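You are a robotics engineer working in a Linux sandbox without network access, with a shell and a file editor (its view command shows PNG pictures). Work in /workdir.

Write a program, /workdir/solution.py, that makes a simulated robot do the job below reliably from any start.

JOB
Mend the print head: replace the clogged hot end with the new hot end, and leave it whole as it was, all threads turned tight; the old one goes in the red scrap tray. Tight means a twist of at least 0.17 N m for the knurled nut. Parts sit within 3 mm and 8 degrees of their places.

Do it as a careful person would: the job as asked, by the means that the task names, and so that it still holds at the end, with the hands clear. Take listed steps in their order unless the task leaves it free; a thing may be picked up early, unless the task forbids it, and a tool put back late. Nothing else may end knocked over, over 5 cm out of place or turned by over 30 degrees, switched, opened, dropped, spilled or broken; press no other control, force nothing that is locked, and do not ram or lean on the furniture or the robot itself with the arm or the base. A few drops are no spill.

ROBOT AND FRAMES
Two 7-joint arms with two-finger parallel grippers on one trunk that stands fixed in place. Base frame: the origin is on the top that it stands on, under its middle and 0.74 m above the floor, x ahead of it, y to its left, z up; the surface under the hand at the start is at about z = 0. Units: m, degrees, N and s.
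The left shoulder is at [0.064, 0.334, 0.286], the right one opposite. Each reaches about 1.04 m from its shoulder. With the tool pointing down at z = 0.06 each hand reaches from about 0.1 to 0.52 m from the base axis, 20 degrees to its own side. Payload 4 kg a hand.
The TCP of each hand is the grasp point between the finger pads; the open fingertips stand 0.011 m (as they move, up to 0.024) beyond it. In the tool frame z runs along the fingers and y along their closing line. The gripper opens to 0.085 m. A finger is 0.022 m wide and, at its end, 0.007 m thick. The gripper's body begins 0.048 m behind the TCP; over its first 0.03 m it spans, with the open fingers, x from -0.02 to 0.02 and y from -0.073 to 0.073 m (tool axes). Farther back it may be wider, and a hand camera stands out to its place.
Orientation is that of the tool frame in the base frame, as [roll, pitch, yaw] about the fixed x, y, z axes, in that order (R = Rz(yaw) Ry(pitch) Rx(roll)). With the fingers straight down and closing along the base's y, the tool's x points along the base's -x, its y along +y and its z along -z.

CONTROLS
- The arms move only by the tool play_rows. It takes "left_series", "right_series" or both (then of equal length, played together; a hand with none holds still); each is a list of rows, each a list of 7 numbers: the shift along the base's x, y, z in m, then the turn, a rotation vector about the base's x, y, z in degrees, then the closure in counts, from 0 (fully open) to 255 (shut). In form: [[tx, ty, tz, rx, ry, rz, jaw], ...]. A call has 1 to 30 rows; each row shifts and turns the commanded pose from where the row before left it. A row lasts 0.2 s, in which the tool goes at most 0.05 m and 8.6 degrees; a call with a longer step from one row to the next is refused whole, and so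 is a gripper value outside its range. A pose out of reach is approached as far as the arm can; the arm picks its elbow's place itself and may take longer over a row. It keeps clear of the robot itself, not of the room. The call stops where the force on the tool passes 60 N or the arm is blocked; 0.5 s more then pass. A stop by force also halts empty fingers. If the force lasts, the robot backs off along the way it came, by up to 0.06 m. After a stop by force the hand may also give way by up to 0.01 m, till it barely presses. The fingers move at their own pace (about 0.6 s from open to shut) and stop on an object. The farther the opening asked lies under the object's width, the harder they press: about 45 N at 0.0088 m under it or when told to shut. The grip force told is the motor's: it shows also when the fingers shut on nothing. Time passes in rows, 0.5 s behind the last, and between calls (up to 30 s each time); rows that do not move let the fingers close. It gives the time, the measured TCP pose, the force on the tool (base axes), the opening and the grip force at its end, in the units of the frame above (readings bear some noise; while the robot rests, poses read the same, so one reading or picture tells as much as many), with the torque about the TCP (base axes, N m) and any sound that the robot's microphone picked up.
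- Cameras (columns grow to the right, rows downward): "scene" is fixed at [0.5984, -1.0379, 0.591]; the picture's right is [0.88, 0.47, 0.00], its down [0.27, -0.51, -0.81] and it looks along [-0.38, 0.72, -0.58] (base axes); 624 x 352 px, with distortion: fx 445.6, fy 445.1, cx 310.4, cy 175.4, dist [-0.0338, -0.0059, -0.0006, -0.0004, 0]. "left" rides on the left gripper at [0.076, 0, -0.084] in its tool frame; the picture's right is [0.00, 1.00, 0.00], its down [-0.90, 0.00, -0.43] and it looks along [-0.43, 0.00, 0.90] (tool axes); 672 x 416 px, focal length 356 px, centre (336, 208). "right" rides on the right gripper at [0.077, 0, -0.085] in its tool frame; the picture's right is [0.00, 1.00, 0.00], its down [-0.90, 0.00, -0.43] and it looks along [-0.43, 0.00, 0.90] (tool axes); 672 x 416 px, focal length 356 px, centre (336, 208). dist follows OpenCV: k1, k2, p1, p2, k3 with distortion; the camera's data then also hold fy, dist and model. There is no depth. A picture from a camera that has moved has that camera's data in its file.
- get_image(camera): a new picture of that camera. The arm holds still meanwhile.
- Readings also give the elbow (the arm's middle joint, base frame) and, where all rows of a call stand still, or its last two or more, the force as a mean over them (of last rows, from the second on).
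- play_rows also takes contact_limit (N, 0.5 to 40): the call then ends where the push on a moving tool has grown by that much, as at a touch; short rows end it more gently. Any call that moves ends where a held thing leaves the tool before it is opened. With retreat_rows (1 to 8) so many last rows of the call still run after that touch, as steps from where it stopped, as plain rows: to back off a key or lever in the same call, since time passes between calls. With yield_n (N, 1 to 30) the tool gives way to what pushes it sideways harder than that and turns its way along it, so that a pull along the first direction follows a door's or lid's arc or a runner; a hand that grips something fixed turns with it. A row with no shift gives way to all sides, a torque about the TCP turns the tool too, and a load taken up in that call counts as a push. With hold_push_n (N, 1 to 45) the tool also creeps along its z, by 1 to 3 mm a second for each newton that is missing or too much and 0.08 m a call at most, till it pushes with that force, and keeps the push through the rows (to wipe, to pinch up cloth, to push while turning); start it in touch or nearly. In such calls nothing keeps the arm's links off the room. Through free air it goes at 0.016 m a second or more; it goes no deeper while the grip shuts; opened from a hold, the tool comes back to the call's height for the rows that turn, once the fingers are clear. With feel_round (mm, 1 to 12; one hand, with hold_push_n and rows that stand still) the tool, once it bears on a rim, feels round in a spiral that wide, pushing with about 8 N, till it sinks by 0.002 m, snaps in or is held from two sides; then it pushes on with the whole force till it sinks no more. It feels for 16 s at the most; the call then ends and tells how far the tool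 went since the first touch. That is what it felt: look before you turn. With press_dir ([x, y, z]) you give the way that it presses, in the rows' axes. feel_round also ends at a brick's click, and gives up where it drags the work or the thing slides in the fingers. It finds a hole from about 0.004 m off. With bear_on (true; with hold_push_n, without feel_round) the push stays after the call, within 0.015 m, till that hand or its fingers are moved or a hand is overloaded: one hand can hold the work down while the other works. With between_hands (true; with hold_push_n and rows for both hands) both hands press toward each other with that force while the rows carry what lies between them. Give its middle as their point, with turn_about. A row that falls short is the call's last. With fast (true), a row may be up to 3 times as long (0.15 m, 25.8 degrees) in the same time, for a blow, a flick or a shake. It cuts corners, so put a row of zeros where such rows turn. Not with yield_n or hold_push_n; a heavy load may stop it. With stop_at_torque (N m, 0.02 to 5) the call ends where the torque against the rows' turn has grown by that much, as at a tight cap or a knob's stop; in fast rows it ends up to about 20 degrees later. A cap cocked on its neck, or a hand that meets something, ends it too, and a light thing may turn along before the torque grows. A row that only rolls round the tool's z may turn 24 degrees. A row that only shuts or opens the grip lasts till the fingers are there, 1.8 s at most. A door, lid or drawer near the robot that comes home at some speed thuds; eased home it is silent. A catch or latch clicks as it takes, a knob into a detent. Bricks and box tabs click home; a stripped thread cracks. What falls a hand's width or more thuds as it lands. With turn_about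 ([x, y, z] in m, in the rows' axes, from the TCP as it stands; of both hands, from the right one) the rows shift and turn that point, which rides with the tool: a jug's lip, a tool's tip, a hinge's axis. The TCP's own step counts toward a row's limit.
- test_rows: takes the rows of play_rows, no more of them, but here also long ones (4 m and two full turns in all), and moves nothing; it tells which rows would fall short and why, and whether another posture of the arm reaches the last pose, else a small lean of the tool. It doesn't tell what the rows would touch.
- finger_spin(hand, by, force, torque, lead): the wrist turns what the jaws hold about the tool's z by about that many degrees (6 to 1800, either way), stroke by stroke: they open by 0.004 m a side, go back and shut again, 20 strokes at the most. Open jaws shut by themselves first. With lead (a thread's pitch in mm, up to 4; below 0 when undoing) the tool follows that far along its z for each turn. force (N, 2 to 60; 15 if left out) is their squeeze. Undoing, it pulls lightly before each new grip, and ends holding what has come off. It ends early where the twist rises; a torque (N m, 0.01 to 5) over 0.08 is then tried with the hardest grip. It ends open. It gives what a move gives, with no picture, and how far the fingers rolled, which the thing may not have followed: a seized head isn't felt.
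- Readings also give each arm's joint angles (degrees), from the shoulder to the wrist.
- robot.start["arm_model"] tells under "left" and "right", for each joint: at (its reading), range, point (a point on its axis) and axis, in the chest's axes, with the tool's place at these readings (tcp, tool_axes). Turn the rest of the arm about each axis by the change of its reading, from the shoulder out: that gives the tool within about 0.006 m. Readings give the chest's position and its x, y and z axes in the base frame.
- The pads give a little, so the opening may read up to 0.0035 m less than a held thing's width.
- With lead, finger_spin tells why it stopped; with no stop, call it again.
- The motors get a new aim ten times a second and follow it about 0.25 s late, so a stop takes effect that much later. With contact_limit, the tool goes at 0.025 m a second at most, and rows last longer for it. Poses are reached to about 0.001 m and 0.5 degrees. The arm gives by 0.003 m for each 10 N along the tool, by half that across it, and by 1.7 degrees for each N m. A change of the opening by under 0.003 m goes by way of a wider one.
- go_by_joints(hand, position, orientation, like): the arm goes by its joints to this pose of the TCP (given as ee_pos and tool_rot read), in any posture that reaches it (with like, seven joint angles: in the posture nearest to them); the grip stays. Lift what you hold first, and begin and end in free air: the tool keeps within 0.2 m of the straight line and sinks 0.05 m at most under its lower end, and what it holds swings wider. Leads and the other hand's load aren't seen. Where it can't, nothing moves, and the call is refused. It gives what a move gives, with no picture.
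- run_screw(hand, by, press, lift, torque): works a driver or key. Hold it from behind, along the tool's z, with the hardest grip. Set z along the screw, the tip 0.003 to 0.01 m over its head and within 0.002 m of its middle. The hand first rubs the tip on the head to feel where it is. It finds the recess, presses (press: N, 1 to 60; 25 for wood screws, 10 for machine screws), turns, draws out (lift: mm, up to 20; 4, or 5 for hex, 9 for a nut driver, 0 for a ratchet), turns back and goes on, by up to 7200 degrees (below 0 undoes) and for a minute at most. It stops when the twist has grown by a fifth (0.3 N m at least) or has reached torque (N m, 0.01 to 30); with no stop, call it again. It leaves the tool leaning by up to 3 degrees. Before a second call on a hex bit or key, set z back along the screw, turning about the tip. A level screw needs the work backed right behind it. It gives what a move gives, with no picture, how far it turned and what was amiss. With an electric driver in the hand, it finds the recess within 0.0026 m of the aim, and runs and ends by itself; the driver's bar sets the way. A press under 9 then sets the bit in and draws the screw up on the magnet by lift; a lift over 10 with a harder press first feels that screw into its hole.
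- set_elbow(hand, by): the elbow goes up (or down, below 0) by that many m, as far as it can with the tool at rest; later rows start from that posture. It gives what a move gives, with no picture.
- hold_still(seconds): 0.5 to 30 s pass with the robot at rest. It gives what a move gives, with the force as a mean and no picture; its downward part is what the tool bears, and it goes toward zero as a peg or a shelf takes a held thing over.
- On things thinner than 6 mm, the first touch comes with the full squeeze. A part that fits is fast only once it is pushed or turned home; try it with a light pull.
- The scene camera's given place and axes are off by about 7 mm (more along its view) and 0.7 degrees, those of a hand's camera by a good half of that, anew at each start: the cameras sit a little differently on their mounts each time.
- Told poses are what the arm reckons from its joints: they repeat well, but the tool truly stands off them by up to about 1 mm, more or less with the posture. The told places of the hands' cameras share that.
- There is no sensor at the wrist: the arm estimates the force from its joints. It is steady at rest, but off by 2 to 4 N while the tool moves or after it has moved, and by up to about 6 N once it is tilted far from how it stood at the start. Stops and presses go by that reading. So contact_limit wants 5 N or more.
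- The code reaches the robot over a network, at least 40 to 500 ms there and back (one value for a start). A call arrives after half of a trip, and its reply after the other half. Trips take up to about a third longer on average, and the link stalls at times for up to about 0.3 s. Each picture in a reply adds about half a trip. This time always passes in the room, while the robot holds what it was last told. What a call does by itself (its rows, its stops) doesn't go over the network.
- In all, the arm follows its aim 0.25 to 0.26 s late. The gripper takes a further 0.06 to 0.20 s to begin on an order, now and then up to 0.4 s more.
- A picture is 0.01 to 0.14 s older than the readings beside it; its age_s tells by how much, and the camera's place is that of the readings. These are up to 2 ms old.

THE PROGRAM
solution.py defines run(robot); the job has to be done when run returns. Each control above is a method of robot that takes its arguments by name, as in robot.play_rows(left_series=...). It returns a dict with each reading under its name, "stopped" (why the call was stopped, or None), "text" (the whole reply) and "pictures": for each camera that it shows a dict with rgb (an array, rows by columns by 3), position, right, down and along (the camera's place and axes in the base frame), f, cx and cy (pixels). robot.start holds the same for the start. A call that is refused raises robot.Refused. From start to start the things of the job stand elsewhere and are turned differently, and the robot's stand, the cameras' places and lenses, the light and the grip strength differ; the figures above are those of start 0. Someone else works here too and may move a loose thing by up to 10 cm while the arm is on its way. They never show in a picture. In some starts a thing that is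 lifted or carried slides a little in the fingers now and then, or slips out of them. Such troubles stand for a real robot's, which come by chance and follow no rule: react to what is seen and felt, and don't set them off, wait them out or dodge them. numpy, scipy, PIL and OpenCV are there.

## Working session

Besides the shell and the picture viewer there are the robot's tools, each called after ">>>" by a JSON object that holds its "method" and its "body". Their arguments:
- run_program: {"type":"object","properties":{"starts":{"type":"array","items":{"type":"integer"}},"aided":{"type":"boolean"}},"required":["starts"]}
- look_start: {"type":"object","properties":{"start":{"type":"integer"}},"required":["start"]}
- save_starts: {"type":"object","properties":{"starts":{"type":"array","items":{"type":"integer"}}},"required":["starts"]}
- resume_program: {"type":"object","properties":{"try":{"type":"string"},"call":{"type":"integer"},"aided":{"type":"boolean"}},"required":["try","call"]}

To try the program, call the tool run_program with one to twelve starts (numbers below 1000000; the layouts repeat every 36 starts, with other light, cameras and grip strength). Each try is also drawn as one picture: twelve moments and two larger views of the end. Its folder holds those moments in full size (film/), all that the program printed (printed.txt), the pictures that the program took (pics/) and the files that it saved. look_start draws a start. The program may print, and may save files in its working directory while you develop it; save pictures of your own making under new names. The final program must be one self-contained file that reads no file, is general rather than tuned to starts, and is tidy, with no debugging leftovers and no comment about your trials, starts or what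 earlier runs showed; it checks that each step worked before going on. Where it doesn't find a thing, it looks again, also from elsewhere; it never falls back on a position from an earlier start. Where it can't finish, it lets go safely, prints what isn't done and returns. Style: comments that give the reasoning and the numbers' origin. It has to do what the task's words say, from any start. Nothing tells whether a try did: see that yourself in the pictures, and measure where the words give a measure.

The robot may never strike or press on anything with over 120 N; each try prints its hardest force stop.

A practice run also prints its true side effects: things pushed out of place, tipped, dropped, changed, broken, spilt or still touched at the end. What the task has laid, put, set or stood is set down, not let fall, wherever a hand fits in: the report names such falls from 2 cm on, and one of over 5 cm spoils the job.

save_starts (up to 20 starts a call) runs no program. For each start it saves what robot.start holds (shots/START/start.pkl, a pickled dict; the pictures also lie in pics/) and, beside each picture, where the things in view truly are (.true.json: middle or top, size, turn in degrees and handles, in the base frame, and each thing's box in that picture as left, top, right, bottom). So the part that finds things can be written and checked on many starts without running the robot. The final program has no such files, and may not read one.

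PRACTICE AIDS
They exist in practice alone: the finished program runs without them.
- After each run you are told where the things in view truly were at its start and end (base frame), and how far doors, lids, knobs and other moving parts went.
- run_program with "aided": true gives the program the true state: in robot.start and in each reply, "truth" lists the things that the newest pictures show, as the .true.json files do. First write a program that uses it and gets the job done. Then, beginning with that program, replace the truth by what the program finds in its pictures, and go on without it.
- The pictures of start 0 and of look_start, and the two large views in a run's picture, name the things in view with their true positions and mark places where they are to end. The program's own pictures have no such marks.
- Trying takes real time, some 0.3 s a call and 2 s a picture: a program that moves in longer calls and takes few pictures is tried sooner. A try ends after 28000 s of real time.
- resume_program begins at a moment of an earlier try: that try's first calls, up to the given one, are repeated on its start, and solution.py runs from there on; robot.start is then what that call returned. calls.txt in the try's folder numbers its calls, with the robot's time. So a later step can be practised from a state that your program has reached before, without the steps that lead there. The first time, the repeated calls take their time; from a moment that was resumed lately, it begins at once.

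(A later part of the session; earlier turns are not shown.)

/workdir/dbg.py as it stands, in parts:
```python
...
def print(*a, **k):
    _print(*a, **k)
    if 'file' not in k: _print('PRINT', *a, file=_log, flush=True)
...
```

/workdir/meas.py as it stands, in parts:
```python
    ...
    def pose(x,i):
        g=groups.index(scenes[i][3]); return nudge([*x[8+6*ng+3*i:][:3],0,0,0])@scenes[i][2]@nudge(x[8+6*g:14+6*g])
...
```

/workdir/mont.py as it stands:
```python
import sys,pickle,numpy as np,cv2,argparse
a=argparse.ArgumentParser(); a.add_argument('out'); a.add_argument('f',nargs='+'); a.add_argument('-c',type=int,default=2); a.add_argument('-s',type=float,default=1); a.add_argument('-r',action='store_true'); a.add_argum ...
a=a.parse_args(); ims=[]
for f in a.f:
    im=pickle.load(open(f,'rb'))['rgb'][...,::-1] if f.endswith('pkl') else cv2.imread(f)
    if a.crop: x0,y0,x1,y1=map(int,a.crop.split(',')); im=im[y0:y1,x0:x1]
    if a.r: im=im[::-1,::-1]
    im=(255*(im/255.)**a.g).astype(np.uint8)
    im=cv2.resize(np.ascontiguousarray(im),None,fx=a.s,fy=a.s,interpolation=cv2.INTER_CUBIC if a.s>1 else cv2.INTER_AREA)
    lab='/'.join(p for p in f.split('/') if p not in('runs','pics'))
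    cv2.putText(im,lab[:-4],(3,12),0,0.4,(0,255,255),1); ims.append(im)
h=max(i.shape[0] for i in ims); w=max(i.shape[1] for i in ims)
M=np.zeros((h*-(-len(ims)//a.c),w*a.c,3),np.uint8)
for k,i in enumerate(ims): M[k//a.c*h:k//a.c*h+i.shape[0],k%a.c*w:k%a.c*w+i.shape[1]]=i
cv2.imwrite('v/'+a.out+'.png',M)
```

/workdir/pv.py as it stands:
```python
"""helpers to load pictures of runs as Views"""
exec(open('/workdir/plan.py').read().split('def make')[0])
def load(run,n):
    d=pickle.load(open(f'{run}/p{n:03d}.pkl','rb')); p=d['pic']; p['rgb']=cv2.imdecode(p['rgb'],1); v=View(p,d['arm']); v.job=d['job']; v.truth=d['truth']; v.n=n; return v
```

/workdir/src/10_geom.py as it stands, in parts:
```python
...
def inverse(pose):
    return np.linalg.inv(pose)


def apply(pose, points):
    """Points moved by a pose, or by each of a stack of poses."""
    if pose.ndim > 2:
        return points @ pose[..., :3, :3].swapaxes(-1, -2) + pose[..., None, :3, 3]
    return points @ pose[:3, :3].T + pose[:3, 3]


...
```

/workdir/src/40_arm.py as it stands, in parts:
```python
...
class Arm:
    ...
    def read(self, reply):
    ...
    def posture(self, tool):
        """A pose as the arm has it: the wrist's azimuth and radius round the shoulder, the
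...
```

>>> {"method": "run_program", "body": {"starts": [36,38,39,44,48,50,52,62,64,66,68,69], "aided": true}}

```text
start 36: the program ran to its end; ended at 1699 s after 616 calls; force stops 0; side effects: none; picture: runs/016_start36/film.png
truly, at the start (base frame, m): hot end middle [0.211, -0.404, 0.008], turned -124.0 degrees; hot end clamp middle [0.262, -0.279, 0.047], turned -45.0 degrees; head fan middle [0.262, -0.279, 0.065], turned -45.0 degrees; fan guard middle [0.262, -0.279, 0.077], turned -45.0 degrees; knurled nut middle [0.29, -0.279, 0.089], turned -45.0 degrees; knurled nut middle [0.233, -0.279, 0.089], turned -45.0 degrees; clogged hot end middle [0.256, -0.284, 0.044], turned -45.0 degrees; red scrap tray top [0.495, -0.512, 0.004], turned -45.0 degrees; print head leaflet middle [0.479, -0.128, 0.133], turned -38.0 degrees; scrap tray middle [0.495, -0.512, 0.011], turned -45.0 degrees
truly, at the end (base frame, m): hot end middle [0.258, -0.282, 0.044], turned -45.0 degrees; hot end clamp middle [0.261, -0.278, 0.047], turned -45.0 degrees; head fan middle [0.262, -0.279, 0.065], turned -45.0 degrees; fan guard middle [0.262, -0.279, 0.077], turned -45.0 degrees; knurled nut middle [0.29, -0.279, 0.089], turned -148.0 degrees; knurled nut middle [0.233, -0.279, 0.089], turned -125.0 degrees; clogged hot end middle [0.496, -0.51, 0.012], turned 120.0 degrees; red scrap tray top [0.495, -0.512, 0.004], turned -45.0 degrees; print head leaflet middle [0.479, -0.128, 0.133], turned -38.0 degrees
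Trying again: the first nut did not go in.
The print head is mended and the clogged hot end is in the scrap tray.

start 38: the program ran to its end; ended at 1390 s after 669 calls; force stops 0; side effects: none; picture: runs/016_start38/film.png
truly, at the start (base frame, m): hot end middle [0.433, -0.424, 0.008], turned 162.0 degrees; hot end clamp middle [0.262, -0.279, 0.047], turned -45.0 degrees; head fan middle [0.262, -0.279, 0.065], turned -45.0 degrees; fan guard middle [0.262, -0.279, 0.077], turned -45.0 degrees; knurled nut middle [0.29, -0.279, 0.089], turned -45.0 degrees; knurled nut middle [0.233, -0.279, 0.089], turned -45.0 degrees; clogged hot end middle [0.256, -0.284, 0.044], turned -45.0 degrees; red scrap tray top [0.277, -0.469, 0.004], turned 125.0 degrees; print head leaflet middle [0.369, -0.065, 0.133], turned -52.0 degrees; scrap tray middle [0.277, -0.469, 0.011], turned 125.0 degrees
truly, at the end (base frame, m): hot end middle [0.259, -0.281, 0.044], turned -45.0 degrees; hot end clamp middle [0.262, -0.279, 0.047], turned -45.0 degrees; head fan middle [0.262, -0.279, 0.066], turned -45.0 degrees; fan guard middle [0.262, -0.279, 0.078], turned -45.0 degrees; knurled nut middle [0.118, -0.17, 0.007], turned -167.0 degrees; knurled nut middle [0.244, -0.152, 0.007], turned 98.0 degrees; clogged hot end middle [0.278, -0.471, 0.012], turned -85.0 degrees; red scrap tray top [0.277, -0.469, 0.004], turned 125.0 degrees; print head leaflet middle [0.369, -0.065, 0.133], turned -52.0 degrees; scrap tray middle [0.277, -0.469, 0.011], turned 125.0 degrees
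Trying again: the new hot end did not go in.
Trying again: the new hot end slipped out of the left hand.
Trying again: the left arm was stopped: stopped in row 1 (left hand): the held thing left the tool; the commanded pose is now the measured one.
Trying again: the new hot end did not go in.
Trying again: the fan guard slipped out of the left hand.
Trying again: no hand can take the fan guard where it lies.
Trying again: no hand can take the fan guard where it lies.
Trying again: no hand can take the fan guard where it lies.
Trying again: no hand can take the fan guard where it lies.
Trying again: no hand can take the fan guard where it lies.
Given up: no hand can take the fan guard where it lies. Not done: fit the fan guard; screw on the first nut; screw on the second nut; tighten the first nut; tighten the second nut; look it all over.

start 39: the program ran to its end; ended at 777 s after 228 calls; force stops 0; side effects: none; picture: runs/016_start39/film.png
truly, at the start (base frame, m): hot end middle [0.163, -0.293, 0.008], turned -6.0 degrees; hot end clamp middle [0.262, -0.279, 0.047], turned -45.0 degrees; head fan middle [0.262, -0.279, 0.065], turned -45.0 degrees; fan guard middle [0.262, -0.279, 0.077], turned -45.0 degrees; knurled nut middle [0.29, -0.279, 0.089], turned -45.0 degrees; knurled nut middle [0.233, -0.279, 0.089], turned -45.0 degrees; clogged hot end middle [0.256, -0.284, 0.044], turned -45.0 degrees; red scrap tray top [0.495, -0.512, 0.004], turned -45.0 degrees; print head leaflet middle [0.442, -0.144, 0.133], turned -61.0 degrees; scrap tray middle [0.495, -0.512, 0.011], turned -45.0 degrees
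truly, at the end (base frame, m): hot end middle [0.163, -0.293, 0.008], turned -6.0 degrees; head fan middle [0.19, -0.026, 0.008], turned -60.0 degrees; fan guard middle [0.136, -0.099, 0.005], turned -30.0 degrees; knurled nut middle [0.119, -0.172, 0.007], turned 41.0 degrees; knurled nut middle [0.208, -0.116, 0.007], turned -93.0 degrees; clogged hot end middle [0.256, -0.284, 0.044], turned -45.0 degrees; red scrap tray top [0.495, -0.512, 0.004], turned -45.0 degrees; print head leaflet middle [0.442, -0.144, 0.133], turned -61.0 degrees
Trying again: the clogged hot end was missed by the fingers.
Trying again: no hand can take the clogged hot end where it lies.
Trying again: no hand can take the clogged hot end where it lies.
Trying again: no hand can take the clogged hot end where it lies.
Trying again: no hand can take the clogged hot end where it lies.
Trying again: no hand can take the clogged hot end where it lies.
Given up: no hand can take the clogged hot end where it lies. Not done: scrap the clogged hot end; fit the new hot end; fit the clamp; fit the fan; fit the fan guard; screw on the first nut; screw on the second nut; tighten the first nut; tighten the second nut; look it all over.

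start 44: the program ran to its end; ended at 973 s after 350 calls; force stops 0; side effects: none; picture: runs/016_start44/film.png
truly, at the start (base frame, m): hot end middle [0.206, -0.328, 0.008], turned -80.0 degrees; hot end clamp middle [0.262, -0.279, 0.047], turned -45.0 degrees; head fan middle [0.262, -0.279, 0.065], turned -45.0 degrees; fan guard middle [0.262, -0.279, 0.077], turned -45.0 degrees; knurled nut middle [0.29, -0.279, 0.089], turned -45.0 degrees; knurled nut middle [0.233, -0.279, 0.089], turned -45.0 degrees; clogged hot end middle [0.256, -0.284, 0.044], turned -45.0 degrees; red scrap tray top [0.362, -0.506, 0.004], turned 11.0 degrees; print head leaflet middle [0.509, -0.098, 0.133], turned -49.0 degrees; scrap tray middle [0.362, -0.506, 0.011], turned 11.0 degrees
truly, at the end (base frame, m): hot end middle [0.117, -0.271, 0.008], turned 31.0 degrees; hot end clamp middle [0.155, -0.062, 0.011], turned -30.0 degrees; head fan middle [0.119, -0.153, 0.008], turned -30.0 degrees; fan guard middle [0.245, -0.099, 0.005], turned -60.0 degrees; knurled nut middle [0.334, -0.171, 0.007], turned 70.0 degrees; knurled nut middle [0.262, -0.171, 0.007], turned -83.0 degrees; clogged hot end middle [0.367, -0.505, 0.012], turned -4.0 degrees; red scrap tray top [0.362, -0.506, 0.004], turned 11.0 degrees; print head leaflet middle [0.509, -0.098, 0.133], turned -49.0 degrees
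Trying again: the clogged hot end slipped out of the left hand.
Trying again: the left hand cannot get to [ 0.281 -0.284  0.108].
Trying again: the left hand cannot get to [ 0.243 -0.22   0.34 ].
Trying again: the left hand cannot get to [ 0.278 -0.276  0.108].
Trying again: the left hand cannot get to [ 0.243 -0.22   0.34 ].
Trying again: the clogged hot end is caught.
Trying again: the new hot end slipped out of the left hand.
Trying again: no hand can take the new hot end where it lies.
Trying again: no hand can take the new hot end where it lies.
Trying again: no hand can take the new hot end where it lies.
Trying again: no hand can take the new hot end where it lies.
Trying again: no hand can take the new hot end where it lies.
Given up: no hand can take the new hot end where it lies. Not done: fit the new hot end; fit the clamp; fit the fan; fit the fan guard; screw on the first nut; screw on the second nut; tighten the first nut; tighten the second nut; look it all over.

start 48: the program ran to its end; ended at 291 s after 177 calls; force stops 0; side effects: ph nut is still touched; picture: runs/016_start48/film.png
truly, at the start (base frame, m): hot end middle [0.258, -0.053, 0.008], turned -19.0 degrees; hot end clamp middle [0.188, -0.082, 0.047], turned -90.0 degrees; head fan middle [0.188, -0.082, 0.065], turned -90.0 degrees; fan guard middle [0.188, -0.082, 0.077], turned -90.0 degrees; knurled nut middle [0.208, -0.102, 0.089], turned -90.0 degrees; knurled nut middle [0.168, -0.062, 0.089], turned -90.0 degrees; clogged hot end middle [0.18, -0.082, 0.044], turned -90.0 degrees; red scrap tray top [0.08, -0.183, 0.004], turned -116.0 degrees; print head leaflet middle [0.482, -0.01, 0.133], turned -83.0 degrees
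truly, at the end (base frame, m): hot end middle [0.258, -0.053, 0.008], turned -19.0 degrees; hot end clamp middle [0.188, -0.082, 0.047], turned -90.0 degrees; head fan middle [0.188, -0.082, 0.065], turned -90.0 degrees; fan guard middle [0.188, -0.082, 0.077], turned -90.0 degrees; knurled nut middle [0.208, -0.102, 0.089], turned -90.0 degrees; knurled nut middle [0.168, -0.062, 0.12], turned -39.0 degrees; clogged hot end middle [0.18, -0.082, 0.044], turned -90.0 degrees; red scrap tray top [0.08, -0.183, 0.004], turned -116.0 degrees; scrap tray middle [0.08, -0.183, 0.011], turned -116.0 degrees; print head leaflet middle [0.482, -0.01, 0.133], turned -83.0 degrees
Trying again: the left hand cannot get to [ 0.296 -0.136  0.053].
Trying again: the left hand cannot get to [ 0.278 -0.136  0.053].
Trying again: the left hand cannot get to [ 0.296 -0.136  0.054].
Trying again: the left hand cannot get to [ 0.314 -0.118  0.054].
Trying again: the left hand cannot get to [ 0.26  -0.154  0.054].
Trying again: the left hand cannot get to [ 0.278 -0.136  0.054].
Given up: the left hand cannot get to [ 0.278 -0.172  0.054]. Not done: take off the first nut; take off the second nut; take off the fan guard; take off the fan; take off the clamp; see how the hot end lies; scrap the clogged hot end; fit the new hot end; fit the clamp; fit the fan; fit the fan guard; screw on the first nut; screw on the second nut; tighten the first nut; tighten the second nut; look it all over.
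Trying again: the left hand cannot get to [ 0.098 -0.082  0.054].
Trying again: the left hand cannot get to [0.278 0.026 0.054].
Trying again: the left hand cannot get to [0.278 0.026 0.054].
Trying again: the left hand cannot get to [0.278 0.026 0.054].
Trying again: the left hand cannot get to [0.314 0.008 0.054].
Trying again: the left hand cannot get to [0.278 0.026 0.054].
The hands are not clear: the left hand cannot get to [ 0.314 -0.118  0.054].

start 50: the program ran to its end; ended at 1662 s after 923 calls; force stops 0; side effects: ph nut is still touched; picture: runs/016_start50/film.png
truly, at the start (base frame, m): hot end middle [0.437, -0.451, 0.008], turned -172.0 degrees; hot end clamp middle [0.262, -0.279, 0.047], turned -45.0 degrees; head fan middle [0.262, -0.279, 0.065], turned -45.0 degrees; fan guard middle [0.262, -0.279, 0.077], turned -45.0 degrees; knurled nut middle [0.29, -0.279, 0.089], turned -45.0 degrees; knurled nut middle [0.233, -0.279, 0.089], turned -45.0 degrees; clogged hot end middle [0.256, -0.284, 0.044], turned -45.0 degrees; red scrap tray top [0.301, -0.519, 0.004], turned 77.0 degrees; print head leaflet middle [0.338, -0.081, 0.133], turned -44.0 degrees; scrap tray middle [0.301, -0.519, 0.011], turned 77.0 degrees
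truly, at the end (base frame, m): hot end middle [0.259, -0.281, 0.044], turned -45.0 degrees; hot end clamp middle [0.261, -0.279, 0.047], turned -45.0 degrees; head fan middle [0.261, -0.279, 0.066], turned -45.0 degrees; fan guard middle [0.261, -0.279, 0.078], turned -45.0 degrees; knurled nut middle [0.082, -0.117, 0.007], turned 22.0 degrees; knurled nut middle [0.099, -0.188, 0.029], turned 68.0 degrees; clogged hot end middle [0.302, -0.519, 0.012], turned -88.0 degrees; red scrap tray top [0.301, -0.519, 0.004], turned 77.0 degrees; print head leaflet middle [0.338, -0.081, 0.133], turned -44.0 degrees; scrap tray middle [0.301, -0.519, 0.011], turned 77.0 degrees; red tape gun middle [-0.177, 0.13, 0.029], turned 55.0 degrees
Trying again: the new hot end did not go in.
Trying again: the new hot end did not go in.
Trying again: the new hot end did not go in.
Trying again: the new hot end did not go in.
Trying again: there is no place for the first nut as it is held.
Trying again: there is no place for the first nut as it is held.
Trying again: there is no place for the first nut as it is held.
Trying again: there is no place for the first nut as it is held.
Trying again: there is no place for the first nut as it is held.
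Trying again: there is no place for the first nut as it is held.
Given up: there is no place for the first nut as it is held. Not done: screw on the first nut; screw on the second nut; tighten the first nut; tighten the second nut; look it all over.
Trying again: there is no place for the first nut as it is held.
Trying again: there is no place for the first nut as it is held.
Trying again: there is no place for the first nut as it is held.
Trying again: there is no place for the first nut as it is held.
Trying again: there is no place for the first nut as it is held.
Trying again: there is no place for the first nut as it is held.
The hands are not clear: there is no place for the first nut as it is held.

start 52: the program ran to its end; ended at 903 s after 324 calls; force stops 0; side effects: none; picture: runs/016_start52/film.png
truly, at the start (base frame, m): hot end middle [0.172, -0.3, 0.008], turned -71.0 degrees; hot end clamp middle [0.262, -0.279, 0.047], turned -45.0 degrees; head fan middle [0.262, -0.279, 0.065], turned -45.0 degrees; fan guard middle [0.262, -0.279, 0.077], turned -45.0 degrees; knurled nut middle [0.29, -0.279, 0.089], turned -45.0 degrees; knurled nut middle [0.233, -0.279, 0.089], turned -45.0 degrees; clogged hot end middle [0.256, -0.284, 0.044], turned -45.0 degrees; red scrap tray top [0.414, -0.313, 0.004], turned 38.0 degrees; print head leaflet middle [0.493, -0.084, 0.133], turned -40.0 degrees; scrap tray middle [0.414, -0.313, 0.011], turned 38.0 degrees
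truly, at the end (base frame, m): hot end middle [0.172, -0.3, 0.008], turned -71.0 degrees; hot end clamp middle [0.208, 0.009, 0.011], turned -60.0 degrees; head fan middle [0.093, -0.034, 0.008], turned -29.0 degrees; fan guard middle [0.118, -0.153, 0.005], turned -30.0 degrees; knurled nut middle [0.225, -0.117, 0.007], turned 70.0 degrees; knurled nut middle [0.334, -0.19, 0.007], turned -83.0 degrees; clogged hot end middle [0.404, -0.302, 0.012], turned -5.0 degrees; red scrap tray top [0.414, -0.313, 0.004], turned 38.0 degrees; print head leaflet middle [0.493, -0.084, 0.133], turned -40.0 degrees
Trying again: the new hot end is not where it was.
Trying again: the new hot end is not where it was.
Trying again: the new hot end is not where it was.
Trying again: the new hot end is not where it was.
Trying again: the new hot end is not where it was.
Trying again: the new hot end is not where it was.
Given up: the new hot end is not where it was. Not done: fit the new hot end; fit the clamp; fit the fan; fit the fan guard; screw on the first nut; screw on the second nut; tighten the first nut; tighten the second nut; look it all over.

start 62: the program ran to its end; ended at 1739 s after 585 calls; force stops 0; side effects: none; picture: runs/016_start62/film.png
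truly, at the start (base frame, m): hot end middle [0.238, -0.46, 0.008], turned -26.0 degrees; hot end clamp middle [0.262, -0.279, 0.047], turned -45.0 degrees; head fan middle [0.262, -0.279, 0.065], turned -45.0 degrees; fan guard middle [0.262, -0.279, 0.077], turned -45.0 degrees; knurled nut middle [0.29, -0.279, 0.089], turned -45.0 degrees; knurled nut middle [0.233, -0.279, 0.089], turned -45.0 degrees; clogged hot end middle [0.256, -0.284, 0.044], turned -45.0 degrees; red scrap tray top [0.476, -0.483, 0.004], turned 149.0 degrees; scrap tray middle [0.476, -0.483, 0.011], turned 149.0 degrees; print head leaflet middle [0.382, -0.09, 0.133], turned -51.0 degrees
truly, at the end (base frame, m): hot end middle [0.259, -0.281, 0.044], turned -45.0 degrees; hot end clamp middle [0.262, -0.279, 0.047], turned -45.0 degrees; head fan middle [0.262, -0.279, 0.065], turned -45.0 degrees; fan guard middle [0.262, -0.279, 0.077], turned -45.0 degrees; knurled nut middle [0.29, -0.279, 0.089], turned 28.0 degrees; knurled nut middle [0.233, -0.279, 0.089], turned -114.0 degrees; clogged hot end middle [0.477, -0.483, 0.012], turned 148.0 degrees; red scrap tray top [0.476, -0.483, 0.004], turned 149.0 degrees; print head leaflet middle [0.382, -0.09, 0.133], turned -51.0 degrees
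Trying again: the tray has moved.
The print head is mended and the clogged hot end is in the scrap tray.

start 64: the program ran to its end; ended at 332 s after 177 calls; force stops 0; side effects: ph nut is still touched; picture: runs/016_start64/film.png
truly, at the start (base frame, m): hot end middle [0.06, -0.215, 0.008], turned -119.0 degrees; hot end clamp middle [0.191, -0.208, 0.047], turned -45.0 degrees; head fan middle [0.191, -0.208, 0.065], turned -45.0 degrees; fan guard middle [0.191, -0.208, 0.077], turned -45.0 degrees; knurled nut middle [0.219, -0.208, 0.089], turned -45.0 degrees; knurled nut middle [0.163, -0.208, 0.089], turned -45.0 degrees; clogged hot end middle [0.185, -0.214, 0.044], turned -45.0 degrees; red scrap tray top [0.303, -0.428, 0.004], turned 151.0 degrees; print head leaflet middle [0.355, -0.079, 0.133], turned -30.0 degrees; scrap tray middle [0.303, -0.428, 0.011], turned 151.0 degrees
truly, at the end (base frame, m): hot end middle [0.06, -0.215, 0.008], turned -119.0 degrees; hot end clamp middle [0.191, -0.208, 0.047], turned -45.0 degrees; head fan middle [0.191, -0.208, 0.065], turned -45.0 degrees; fan guard middle [0.191, -0.208, 0.077], turned -45.0 degrees; knurled nut middle [0.219, -0.208, 0.089], turned -45.0 degrees; knurled nut middle [0.162, -0.207, 0.121], turned -11.0 degrees; clogged hot end middle [0.185, -0.214, 0.044], turned -45.0 degrees; red scrap tray top [0.303, -0.428, 0.004], turned 151.0 degrees; print head leaflet middle [0.355, -0.079, 0.133], turned -30.0 degrees; scrap tray middle [0.303, -0.428, 0.011], turned 151.0 degrees
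Trying again: the left hand cannot get to [ 0.317 -0.226  0.052].
Trying again: the left hand cannot get to [ 0.317 -0.226  0.053].
Trying again: the left hand cannot get to [ 0.317 -0.226  0.053].
Trying again: the left hand cannot get to [ 0.317 -0.225  0.053].
Trying again: the left hand cannot get to [ 0.209 -0.316  0.053].
Trying again: the left hand cannot get to [ 0.317 -0.225  0.053].
Given up: the left hand cannot get to [ 0.317 -0.226  0.053]. Not done: take off the first nut; take off the second nut; take off the fan guard; take off the fan; take off the clamp; see how the hot end lies; scrap the clogged hot end; fit the new hot end; fit the clamp; fit the fan; fit the fan guard; screw on the first nut; screw on the second nut; tighten the first nut; tighten the second nut; look it all over.
Trying again: the left hand cannot get to [ 0.191 -0.315  0.053].
Trying again: the left hand cannot get to [ 0.209 -0.333  0.053].
Trying again: the left hand cannot get to [ 0.209 -0.334  0.053].
Trying again: the left hand cannot get to [ 0.209 -0.333  0.053].
Trying again: the left hand cannot get to [ 0.317 -0.226  0.053].
Trying again: the left hand cannot get to [ 0.209 -0.333  0.053].
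The hands are not clear: the left hand cannot get to [ 0.011 -0.154  0.053].

start 66: the program ran to its end; ended at 1862 s after 892 calls; force stops 0; side effects: none; picture: runs/016_start66/film.png
truly, at the start (base frame, m): hot end middle [0.446, -0.45, 0.008], turned 165.0 degrees; hot end clamp middle [0.262, -0.279, 0.047], turned -45.0 degrees; head fan middle [0.262, -0.279, 0.065], turned -45.0 degrees; fan guard middle [0.262, -0.279, 0.077], turned -45.0 degrees; knurled nut middle [0.29, -0.279, 0.089], turned -45.0 degrees; knurled nut middle [0.233, -0.279, 0.089], turned -45.0 degrees; clogged hot end middle [0.256, -0.284, 0.044], turned -45.0 degrees; red scrap tray top [0.238, -0.424, 0.004], turned -150.0 degrees; print head leaflet middle [0.361, -0.079, 0.133], turned -37.0 degrees; scrap tray middle [0.238, -0.424, 0.011], turned -150.0 degrees
truly, at the end (base frame, m): hot end middle [0.259, -0.281, 0.044], turned -45.0 degrees; hot end clamp middle [0.261, -0.278, 0.047], turned -45.0 degrees; head fan middle [0.261, -0.279, 0.065], turned -45.0 degrees; fan guard middle [0.262, -0.28, 0.077], turned -45.0 degrees; knurled nut middle [0.29, -0.279, 0.089], turned -136.0 degrees; knurled nut middle [0.233, -0.279, 0.089], turned -117.0 degrees; clogged hot end middle [0.238, -0.425, 0.012], turned 15.0 degrees; red scrap tray top [0.238, -0.424, 0.004], turned -150.0 degrees; print head leaflet middle [0.361, -0.079, 0.133], turned -37.0 degrees; scrap tray middle [0.238, -0.424, 0.011], turned -150.0 degrees
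Trying again: the new hot end did not go in.
Trying again: the new hot end did not go in.
Trying again: the new hot end did not go in.
Trying again: the first nut did not go in.
The print head is mended and the clogged hot end is in the scrap tray.

start 68: the program ran to its end; ended at 1628 s after 571 calls; force stops 0; side effects: none; picture: runs/016_start68/film.png
truly, at the start (base frame, m): hot end middle [0.167, -0.419, 0.008], turned -28.0 degrees; hot end clamp middle [0.262, -0.279, 0.047], turned -45.0 degrees; head fan middle [0.262, -0.279, 0.065], turned -45.0 degrees; fan guard middle [0.262, -0.279, 0.077], turned -45.0 degrees; knurled nut middle [0.29, -0.279, 0.089], turned -45.0 degrees; knurled nut middle [0.233, -0.279, 0.089], turned -45.0 degrees; clogged hot end middle [0.256, -0.284, 0.044], turned -45.0 degrees; red scrap tray top [0.386, -0.539, 0.004], turned 57.0 degrees; scrap tray middle [0.386, -0.539, 0.011], turned 57.0 degrees; print head leaflet middle [0.487, -0.149, 0.133], turned -46.0 degrees
truly, at the end (base frame, m): hot end middle [0.259, -0.281, 0.044], turned -45.0 degrees; hot end clamp middle [0.262, -0.279, 0.047], turned -45.0 degrees; head fan middle [0.262, -0.279, 0.065], turned -45.0 degrees; fan guard middle [0.262, -0.279, 0.077], turned -45.0 degrees; knurled nut middle [0.29, -0.279, 0.089], turned 38.0 degrees; knurled nut middle [0.233, -0.279, 0.089], turned 1.0 degrees; clogged hot end middle [0.387, -0.541, 0.012], turned 56.0 degrees; red scrap tray top [0.386, -0.539, 0.004], turned 57.0 degrees; print head leaflet middle [0.487, -0.149, 0.133], turned -46.0 degrees
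Trying again: the first nut is not where it was.
The print head is mended and the clogged hot end is in the scrap tray.

start 69: the program ran to its end; ended at 236 s after 116 calls; force stops 0; side effects: none; picture: runs/016_start69/film.png
truly, at the start (base frame, m): hot end middle [0.299, -0.389, 0.008], turned -113.0 degrees; hot end clamp middle [0.262, -0.279, 0.047], turned -45.0 degrees; head fan middle [0.262, -0.279, 0.065], turned -45.0 degrees; fan guard middle [0.262, -0.279, 0.077], turned -45.0 degrees; knurled nut middle [0.29, -0.279, 0.089], turned -45.0 degrees; knurled nut middle [0.233, -0.279, 0.089], turned -45.0 degrees; clogged hot end middle [0.256, -0.284, 0.044], turned -45.0 degrees; red scrap tray top [0.495, -0.512, 0.004], turned -45.0 degrees; scrap tray middle [0.495, -0.512, 0.011], turned -45.0 degrees; print head leaflet middle [0.401, -0.16, 0.133], turned -46.0 degrees
truly, at the end (base frame, m): hot end middle [0.299, -0.389, 0.008], turned -113.0 degrees; hot end clamp middle [0.262, -0.279, 0.047], turned -45.0 degrees; head fan middle [0.262, -0.279, 0.065], turned -45.0 degrees; fan guard middle [0.262, -0.279, 0.077], turned -45.0 degrees; knurled nut middle [0.29, -0.279, 0.089], turned -45.0 degrees; knurled nut middle [0.233, -0.279, 0.089], turned -45.0 degrees; clogged hot end middle [0.256, -0.284, 0.044], turned -45.0 degrees; red scrap tray top [0.495, -0.512, 0.004], turned -45.0 degrees; print head leaflet middle [0.401, -0.16, 0.133], turned -46.0 degrees
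Trying again: the leaflet, which the hands must avoid, was not found.
Trying again: the leaflet, which the hands must avoid, was not found.
Trying again: the leaflet, which the hands must avoid, was not found.
Trying again: the leaflet, which the hands must avoid, was not found.
Trying again: the leaflet, which the hands must avoid, was not found.
Trying again: the leaflet, which the hands must avoid, was not found.
Given up: the leaflet, which the hands must avoid, was not found. Not done: find the things; measure the head; find ways for the hot ends; take off the first nut; take off the second nut; take off the fan guard; take off the fan; take off the clamp; see how the hot end lies; scrap the clogged hot end; fit the new hot end; fit the clamp; fit the fan; fit the fan guard; screw on the first nut; screw on the second nut; tighten the first nut; tighten the second nut; look it all over.
```

```bash
cd /workdir; grep -A12 "STEP 3" runs/016_start48/log.txt | cut -c1-330; echo; grep -m3 "short" runs/016_start64/log.txt | cut -c1-330; echo; grep leaflet runs/016_start69/log.txt | head -3; grep -h "leaflet [0-9]" runs/01[3-6]*/log.txt | awk '{print $2}' | sort -n | head -14 | tr '\n' ' '; python3 mont.py m1 runs/016_start69/pics/{000_scene,0[01][1-9]_left}.png -c 2 -s 0.8
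```

```text
STEP 3 take_off first nut call 30 t 51 cpu 14
      #48 t147 finger_spin fingers rolled: -940.0; strokes: 6 [0.1681, -0.0618, 0.1118] w 0.0367 F [3.7, -0.8, 0.0] T [0.09, 0.61, 0.14]
      #49 t215 finger_spin fingers rolled: -720.0; strokes: 5 [0.1676, -0.062, 0.1144] w 0.0364 F [1.4, 0.9, 0.5] T [-0.1, 0.3, -0.03]
      #50 t266 finger_spin fingers rolled: -540.0; strokes: 4; stopped: it has come off its thread and is still held [0.1677, -0.0614, 0.1211] w 0.0232 F [0.9, -1.7, -0.4] T [0.24, 0.24, 0.04]
    lift first nut w 0.0232 [0.0, -0.0, 26.73] lean -0.0 roll -0.0
      tracked p8 like 0.77 (ov 0.99 sup 0.54) moved [-0.4  0.7 -1.1] 0.3 deg
    hold first nut [0.81, 0.03, 27.87] lean 0.3 roll -0.0
    place [295.9, -136.0, 0.0] y120.0 t0.0 2263 cpu 0.0
      #54 t269 test_rows left hand would fall short: row 6, 7, 8, 9, 10, 11, 12, 13, 14, 15, 16, 17 (row 6: the arm would meet the robot's body; short by 0.009 m and 5.0 degrees; another posture of the arm reaches the last pose)
      #55 t269 test_rows left hand would fall short: row 12, 13, 14, 15, 16, 17, 18, 19, 20, 21, 22, 23, 24, 25, 26, 27, 28, 29, 30 (row 12: the arm would meet the robot's body; short by 0.0 m and 7.0 degrees; another posture of the arm reaches the last pose)
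      #56 t269 test_rows left hand would fall short: row 8, 9, 10, 11, 12, 13, 14, 15, 16, 17, 18, 19, 20, 21, 22, 23, 24, 25, 26, 27, 28, 29, 30 (row 8: the arm would meet the robot's body; short by 0.0 m and 7.0 degrees; another posture of the arm reaches the last pose)
      #57 t269 test_rows left hand would fall short: row 19, 20, 21, 22, 23, 24, 25, 26, 29 (row 19: joint 6, 7 at its end (1 is at the shoulder); short by 0.009 m and 7.0 degrees; another posture of the arm reaches the last pose)
      #58 t269 test_rows left hand would fall short: row 14, 15, 16, 17, 18, 19, 20, 21, 22, 23, 24, 25, 26, 27 (row 14: the arm would meet the robot's body; short by 0.009 m and 7.0 degrees; another posture of the arm reaches the last pose)
--
STEP 3 withdraw call 121 t 284 cpu 21
    place [97.9, -82.0, 0.0] y-90.0 t0.0 4684 cpu 0.0
      #122 t284 test_rows left hand would fall short: row 4, 5, 6, 7, 8, 9, 10, 11, 12, 13, 14, 15, 16, 17, 18, 19, 20, 21, 22, 23 (row 4: the arm would meet the robot's body; short by 0.002 m and 4.0 degrees; another posture of the arm reaches the last pose)
      #123 t284 test_rows left hand would fall short: row 5, 6, 7, 8, 9, 10, 11, 12, 13, 14, 15, 16, 17, 18 (row 5: the arm would meet the robot's body; short by 0.003 m and 9.0 degrees; another posture of the arm reaches the last pose)
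      #124 t284 test_rows left hand would fall short: row 7, 8, 9, 10, 11, 12, 13, 14, 15, 16, 17, 18, 19 (row 7: the arm would meet the robot's body; short by 0.006 m and 15.0 degrees; another posture of the arm reaches the last pose)
      #125 t284 test_rows left hand would fall short: row 8, 9, 10, 11, 12, 13, 14, 15, 16, 17, 18, 19 (row 8: the arm would meet the robot's body; short by 0.003 m and 15.0 degrees; another posture of the arm reaches the last pose)
      #126 t284 test_rows left hand would fall short: row 7, 8, 9, 10, 11, 12, 13, 14, 15, 16, 17, 18 (row 7: the arm would meet the robot's body; short by 0.0 m and 17.0 degrees; another posture of the arm reaches the last pose)
      #127 t284 test_rows left hand would fall short: row 8, 9, 10, 11, 12, 13, 14, 15, 16, 17, 18, 19, 20 (row 8: the arm would meet the robot's body; short by 0.004 m and 12.0 degrees; another posture of the arm reaches the last pose)
      #128 t284 test_rows left hand would fall short: row 7, 8, 9, 10, 11, 12, 13, 14, 15, 16, 17, 18 (row 7: the arm would meet the robot's body; short by 0.002 m and 4.0 degrees; another posture of the arm reaches the last pose)
      #129 t284 test_rows left hand would fall short: row 8, 9, 10, 11, 12, 13, 14, 15, 16, 17, 18 (row 8: the arm would meet the robot's body; short by 0.002 m and 7.0 degrees; another posture of the arm reaches the last pose)
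PRINT Trying again: the left hand cannot get to [ 0.098 -0.082  0.054].
    place [277.9, 26.0, 0.0] y120.0 t0.0 4684 cpu 0.0
      #130 t284 test_rows left hand would fall short: row 7, 8, 9, 10, 11, 12, 13, 14 (row 7: the arm would meet the robot's body; short by 0.006 m and 4.0 degrees; another posture of the arm reaches the last pose)

      #54 t280 test_rows left hand would fall short: row 7, 8, 9, 10, 11, 12, 13, 14, 15, 16, 17, 18, 19, 20, 21, 22 (row 7: the arm would meet the robot's body; short by 0.008 m and 8.0 degrees; another posture of the arm reaches the last pose)
      #55 t280 test_rows left hand would fall short: row 13, 14, 15, 16, 17, 18, 19, 20, 21, 22, 23, 24, 25, 26, 27, 28, 29, 30 (row 13: joint 7 at its end (1 is at the shoulder); short by 0.001 m and 9.0 degrees; another posture of the arm reaches the last pose)
      #56 t280 test_rows left hand would fall short: row 11, 12, 13, 14, 15, 16, 17, 18, 19, 20, 21, 22, 23, 24, 25, 26, 27, 28, 29, 30 (row 11: the arm would meet the robot's body; short by 0.002 m and 3.0 degrees; another posture of the arm reaches the last pose)

    leaflet 0.68 [-158.6, -469.4, 0.0] y-88.0 t0.0 cpu 9.0
PRINT Trying again: the leaflet, which the hands must avoid, was not found.
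    leaflet 0.68 [-158.9, -469.8, 0.0] y-88.0 t0.0 cpu 8.5
0.67 0.68 0.68 0.68 0.68 0.68 0.69 1.42 1.60 1.62 1.65 1.66 1.67 1.69 [ WARN:0@0.024] global loadsave.cpp:275 findDecoder imread_('runs/016_start69/pics/0[01][1-9]_left.png'): can't open/read file: check file path/integrity
Traceback (most recent call last):
  File "/workdir/mont.py", line 8, in <module>
    im=(255*(im/255.)**a.g).astype(np.uint8)
             ~~^~~~~
TypeError: unsupported operand type(s) for /: 'NoneType' and 'float'
```

View /workdir/v/m1.png

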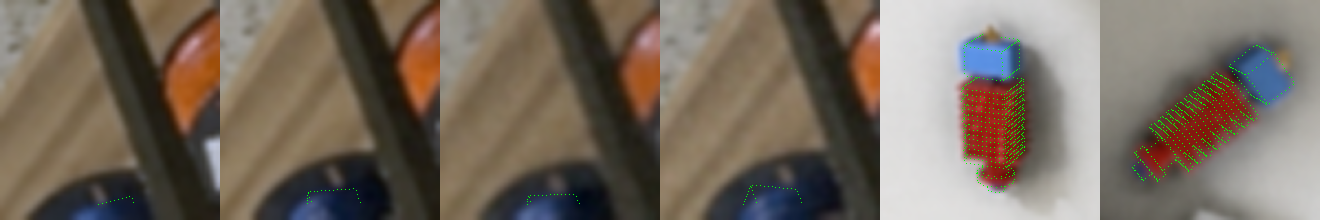

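```bash
cd /workdir && cat > t5.py <<'EOF'
exec(open('pv.py').read())
np.set_printoptions(suppress=True,precision=2,linewidth=200)
for r in sorted(glob.glob('runs/016_*')):
    if '69' in r: continue
    v=load(r,8); print(r,v.arm.posture(v.tool))
s=pickle.load(open('shots/0/start.pkl','rb'))
for h in ('left','right'): a=Arm(SimpleNamespace(start=s),h); print(s['arm_model'][h]['range'],s[h+'_joint angles'],a.posture(a.pose))
EOF
python3 t5.py; ls runs/016_start69/pics | head -14 | tr '\n' ' '; head -5 runs/016_start69/log.txt; python3 mont.py m1 runs/016_start69/pics/000_scene.png $(ls runs/016_start69/pics/*.png | sed -n 4,8p) -c 3 -s 0.7
```

```text
runs/016_start36 [-73.88   0.63   0.14  -0.39   0.08 169.08]
runs/016_start38 [-73.95   0.63   0.14  -0.33  -0.14 169.35]
runs/016_start39 [-74.3    0.63   0.14   0.33   0.14 169.19]
runs/016_start44 [-74.15   0.63   0.14   0.15   0.28 169.25]
runs/016_start48 [ -75.31    0.41    0.14    0.91    0.13 -159.49]
runs/016_start50 [-73.94   0.63   0.14  -0.15  -0.28 169.44]
runs/016_start52 [-74.2    0.63   0.14   0.31   0.04 169.  ]
runs/016_start62 [-74.21   0.63   0.14   0.33   0.14 169.11]
runs/016_start64 [ -78.83    0.55    0.14   -0.6    -0.1  -179.97]
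runs/016_start66 [-74.43   0.63   0.14   0.68  -0.73 169.93]
runs/016_start68 [-74.39   0.63   0.14   0.49  -0.51 178.49]
[[-175.0, 175.0], [-126.0, 126.0], [-175.0, 175.0], [2.0, 145.0], [-175.0, 175.0], [-117.0, 117.0], [-175.0, 175.0]] [41.5, 50.7, -0.1, 29.8, 0.1, 99.4, 138.6] [ -41.61    0.64    0.29   -0.01   -0.14 -138.49]
[[-175.0, 175.0], [-126.0, 126.0], [-175.0, 175.0], [2.0, 145.0], [-175.0, 175.0], [-117.0, 117.0], [-175.0, 175.0]] [1.1, 6.1, 34.6, 86.8, -3.4, 88.2, -146.5] [ -28.85    0.36    0.38    0.      0.   -151.05]
000_left.json 000_left.png 000_right.json 000_right.png 000_scene.json 000_scene.png 008_right.json 008_right.png 013_right.json 013_right.png 018_right.json 018_right.png 023_right.json 023_right.png STEP 0 survey call 0 t 0 cpu 1
    head [261.4, -279.4, -0.2] y135.7 t0.0 mount [ 77.8  -1.2 -83.1] sup [0.0, 0.59, 0.64, 0.0]
    leaflet 0.68 [-158.6, -469.4, 0.0] y-88.0 t0.0 cpu 9.0
PRINT Trying again: the leaflet, which the hands must avoid, was not found.
    head [261.1, -279.8, -0.4] y135.7 t0.0 mount [ 77.7  -1.1 -83.2] sup [0.0, 0.65, 0.55, 0.0]
```

View /workdir/v/m1.png

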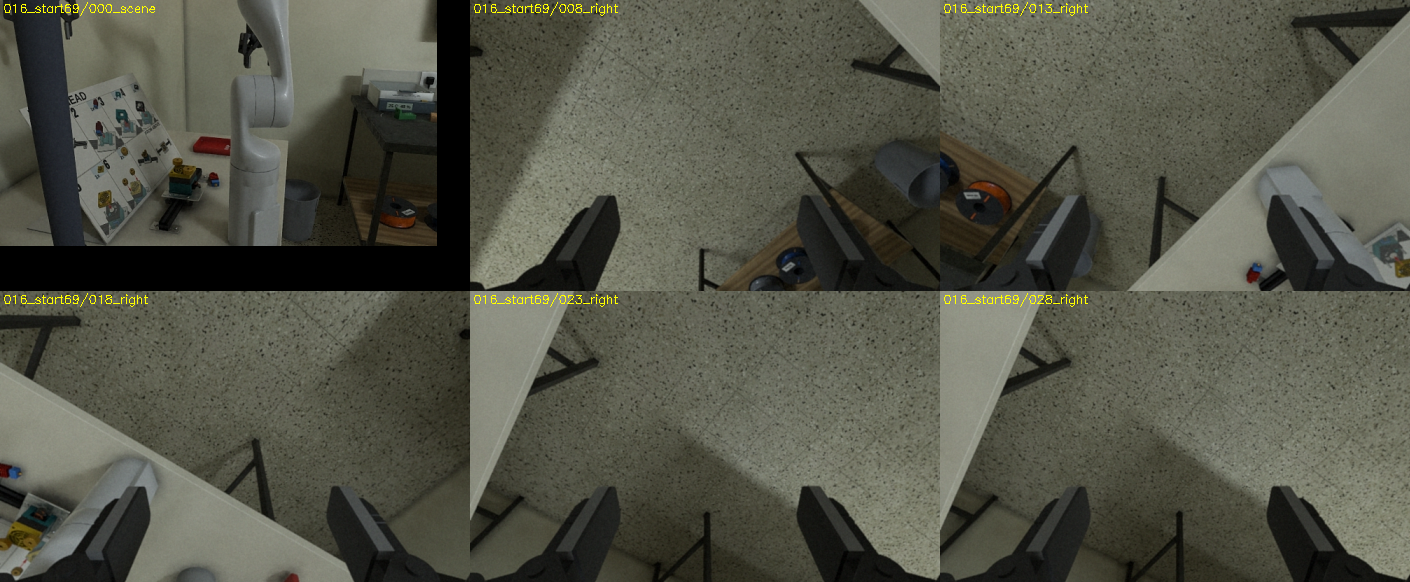

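```bash
cd /workdir && for s in 50; do awk '/STEP 10 /,/STEP 11 /' runs/016_start$s/log.txt | grep -v tracked | sed 's/play_rows stopped: stopped//; s/(left hand)//' | cut -c1-170 | sed -n 12,48p; done; for s in 36 62 68; do echo; awk '/STEP 10 /,/STEP 11 /' runs/016_start$s/log.txt | grep -v tracked | sed 's/play_rows stopped: stopped//; s/(left hand)//' | cut -c1-170 | tail -7 | head -6; done
```

```text
    lift new hot end w 0.022 [0.0, -0.0, 29.37] lean 0.0 roll -0.0
    hold new hot end [1.29, -0.07, 29.05] lean 0.5 roll -0.0
    place [262.1, -278.1, 35.9] y-45.0 t0.0 1 cpu 0.0
    hold new hot end [2.07, -0.09, 28.25] lean 1.2 roll -0.0
    homed False [-0.4 -0.2  0.6]
      #333 t885 play_rows stopped in row 6 : touch [0.2631, -0.2778, 0.0663] w 0.022 F [-2.3, 0.6, 0.2] T [-0.36, 0.09, 0.02]
    lower short 2.2 off [-0.  -0.8] F [-2.3  0.6  0.2]
    hold new hot end [2.48, -0.08, 27.82] lean 1.5 roll -0.0
    homed False [-0.7 -0.7  0.5]
      #341 t894 play_rows stopped in row 7 : touch [0.2625, -0.2773, 0.0663] w 0.022 F [-2.1, 1.5, 0.7] T [-0.41, 0.35, 0.18]
    lower short 2.6 off [-0.8 -0.4] F [-2.1  1.5  0.7]
    hold new hot end [2.67, -0.07, 27.63] lean 1.7 roll -0.1
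    homed False [-0.8 -0.9 -0.8]
      #349 t903 play_rows stopped in row 7 : touch [0.2628, -0.2783, 0.0664] w 0.022 F [-1.8, 1.6, 0.0] T [-0.37, 0.02, 0.23]
    lower short 2.8 off [-1.3 -0.8] F [-1.8  1.6  0. ]
    hold new hot end [2.69, -0.06, 27.62] lean 1.7 roll -0.1
    homed False [-0.1 -0.4  4.2]
      #356 t911 play_rows stopped in row 5 : touch [0.2646, -0.2772, 0.0777] w 0.022 F [1.4, 2.1, 1.3] T [-0.32, 0.34, 0.06]
    lower short 14.2 off [ 0.2 -0.7] F [1.4 2.1 1.3]
    hold new hot end [2.53, -0.07, 27.72] lean 1.5 roll -0.1
    homed False [-0.2 -0.3  4.4]
      #363 t918 play_rows stopped in row 4 : touch [0.2631, -0.2758, 0.078] w 0.022 F [-0.6, 1.8, 0.0] T [-0.21, 0.11, 0.08]
    lower short 14.4 off [-0.5  0.1] F [-0.6  1.8  0. ]
    hold new hot end [2.32, -0.05, 27.93] lean 1.3 roll -0.1
    homed False [-1.1 -0.2  0.4]
      #371 t926 play_rows stopped in row 8 : touch [0.2626, -0.2772, 0.0663] w 0.022 F [-4.4, -1.5, 0.3] T [-0.33, -0.17, 0.08]
    lower short 2.5 off [ 0. -1.] F [-4.4 -1.5  0.3]
    hold new hot end [2.55, -0.06, 27.72] lean 1.5 roll -0.1
    homed False [-0.1 -0.5  0.2]
      #379 t936 play_rows stopped in row 8 : touch [0.2623, -0.2774, 0.0662] w 0.022 F [-1.5, 0.8, 0.7] T [-0.32, 0.0, 0.18]
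    lower short 2.6 off [-0.1 -0.3] F [-1.5  0.8  0.7]
    hold new hot end [2.58, -0.06, 27.7] lean 1.6 roll -0.1
    homed False [-0.5 -0.3 -0.1]
      #387 t945 play_rows stopped in row 6 : touch [0.2632, -0.2782, 0.0664] w 0.022 F [-2.8, 3.0, 1.9] T [-0.62, -0.02, 0.02]
    lower short 2.8 off [ 0.1 -0.4] F [-2.8  3.   1.9]
    place [157.7, -132.1, 0.0] y-60.0 t0.0 1344 cpu 0.0
    hold new hot end [2.04, -0.02, 28.37] lean 1.0 roll -0.1

    place [261.9, -278.1, 35.4] y-44.9 t0.0 1 cpu 0.0
    hold new hot end [0.09, -0.04, 29.14] lean 0.8 roll -0.0
    homed False [ 0.3 -1.   0.7]
      #330 t901 play_rows stopped in row 8 : touch [0.2625, -0.2777, 0.066] w 0.0221 F [-0.9, -0.6, 1.2] T [0.17, -0.22, -0.03]
    lower short 1.5 off [0.3 0.2] F [-0.9 -0.6  1.2]
    check new hot end [261.6, -278.2, 35.4] y-44.5 t0.0 | seat [-0.2, -0.3, 0.0] y0.5 t0.0

    place [262.5, -278.5, 36.3] y-44.9 t0.0 1 cpu 0.0
    hold new hot end [1.16, -0.03, 27.88] lean 0.4 roll -0.0
    homed False [-0.6 -0.1  0.6]
      #326 t964 play_rows stopped in row 6 : touch [0.263, -0.2786, 0.0657] w 0.022 F [0.4, -0.5, 0.9] T [-0.13, 0.34, 0.05]
    lower short 1.5 off [-0.2 -0.8] F [ 0.4 -0.5  0.9]
    check new hot end [263.2, -278.4, 36.3] y-44.7 t0.0 | seat [0.4, 0.5, 0.0] y0.2 t0.0

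    place [261.3, -278.7, 35.9] y-45.0 t0.0 1 cpu 0.0
    hold new hot end [1.47, 0.01, 27.84] lean 0.7 roll 0.0
    homed False [ 0.3 -0.6  0.3]
      #310 t877 play_rows stopped in row 7 : touch [0.262, -0.2786, 0.0656] w 0.0221 F [-3.4, 1.3, 2.6] T [-0.27, -0.18, 0.15]
    lower short 1.8 off [-0.1 -0.7] F [-3.4  1.3  2.6]
    check new hot end [262.2, -278.0, 35.9] y-45.0 t0.0 | seat [0.1, 1.0, 0.0] y-0.0 t0.0
```

```bash
cd /workdir && cat > th.py <<'EOF'
exec(open('pv.py').read())
np.set_printoptions(suppress=True,precision=1,linewidth=220)
NAME={'first nut':'knurled nut','second nut':'knurled nut','fan guard':'fan guard','fan':'head fan','clamp':'hot end clamp','clogged hot end':'clogged hot end','new hot end':'hot end'}
CEN={'clogged hot end':[0,-.0078,.008],'new hot end':[0,-.0044,.008]}
def holds(r):
    for f in sorted(glob.glob(r+'/p[0-9]*.pkl')):
        d=pickle.load(open(f,'rb')); a=d['arm']
        if not a.part or not d['truth']: continue
        T=d['truth']; T=T['things'] if isinstance(T,dict) else T
        c=np.array(CEN.get(a.part.name,a.part.middle)); e=apply(a.pose@a.hold,c)
        t=[t for t in T if t['name']==NAME[a.part.name]]
        if t: t=min(t,key=lambda t:np.linalg.norm(t['centre']-e)); yield int(f[-7:-4]),a,apply(inverse(a.pose),np.array(t['centre']))*1e3,apply(a.hold,c)*1e3,t
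if sys.argv[0]=='th.py':
  for r in sorted(glob.glob(f'runs/{sys.argv[1]}*')):
    out=[]; last=None
    for n,a,tr,be,t in holds(r):
        ref=be if last is None or last[0]!=n-1 else last[1]
        if np.linalg.norm(tr-ref)>2.0: out.append('p%d %s %s%s'%(n,a.part.name[:7],(tr-ref),'*' if ref is be else ''))
        last=n,tr
    print(r[5:],'; '.join(out))
  print(t)
EOF
python3 th.py 016
```

```text
016_start36 
016_start38 
016_start39 
016_start44 p10 second  [ 1.8 -0.2  2. ]; p31 clogged [-6.1  0.2  5.5]*
016_start48 p8 first n [-0.6 -0.5  3.5]*
016_start50 
016_start52 p8 first n [ 0.  -0.9  3. ]*
016_start62 p8 first n [ 0.2 -1.1  1.7]*; p10 second  [ 0.3 -1.3  1.8]; p16 fan [-2.2  0.8 -0.5]*
016_start64 
016_start66 
016_start68 p10 second  [ 0.1 -0.3  3.3]; p30 new hot [-1.4 -0.7 -1.8]*
016_start69 
{'name': 'knurled nut', 'centre': [0.289, -0.279, 0.119], 'size': [0.024, 0.024, 0.014], 'yaw': 86.0, 'tilt': 1, 'foot_top_z': [0.112, 0.126]}
```

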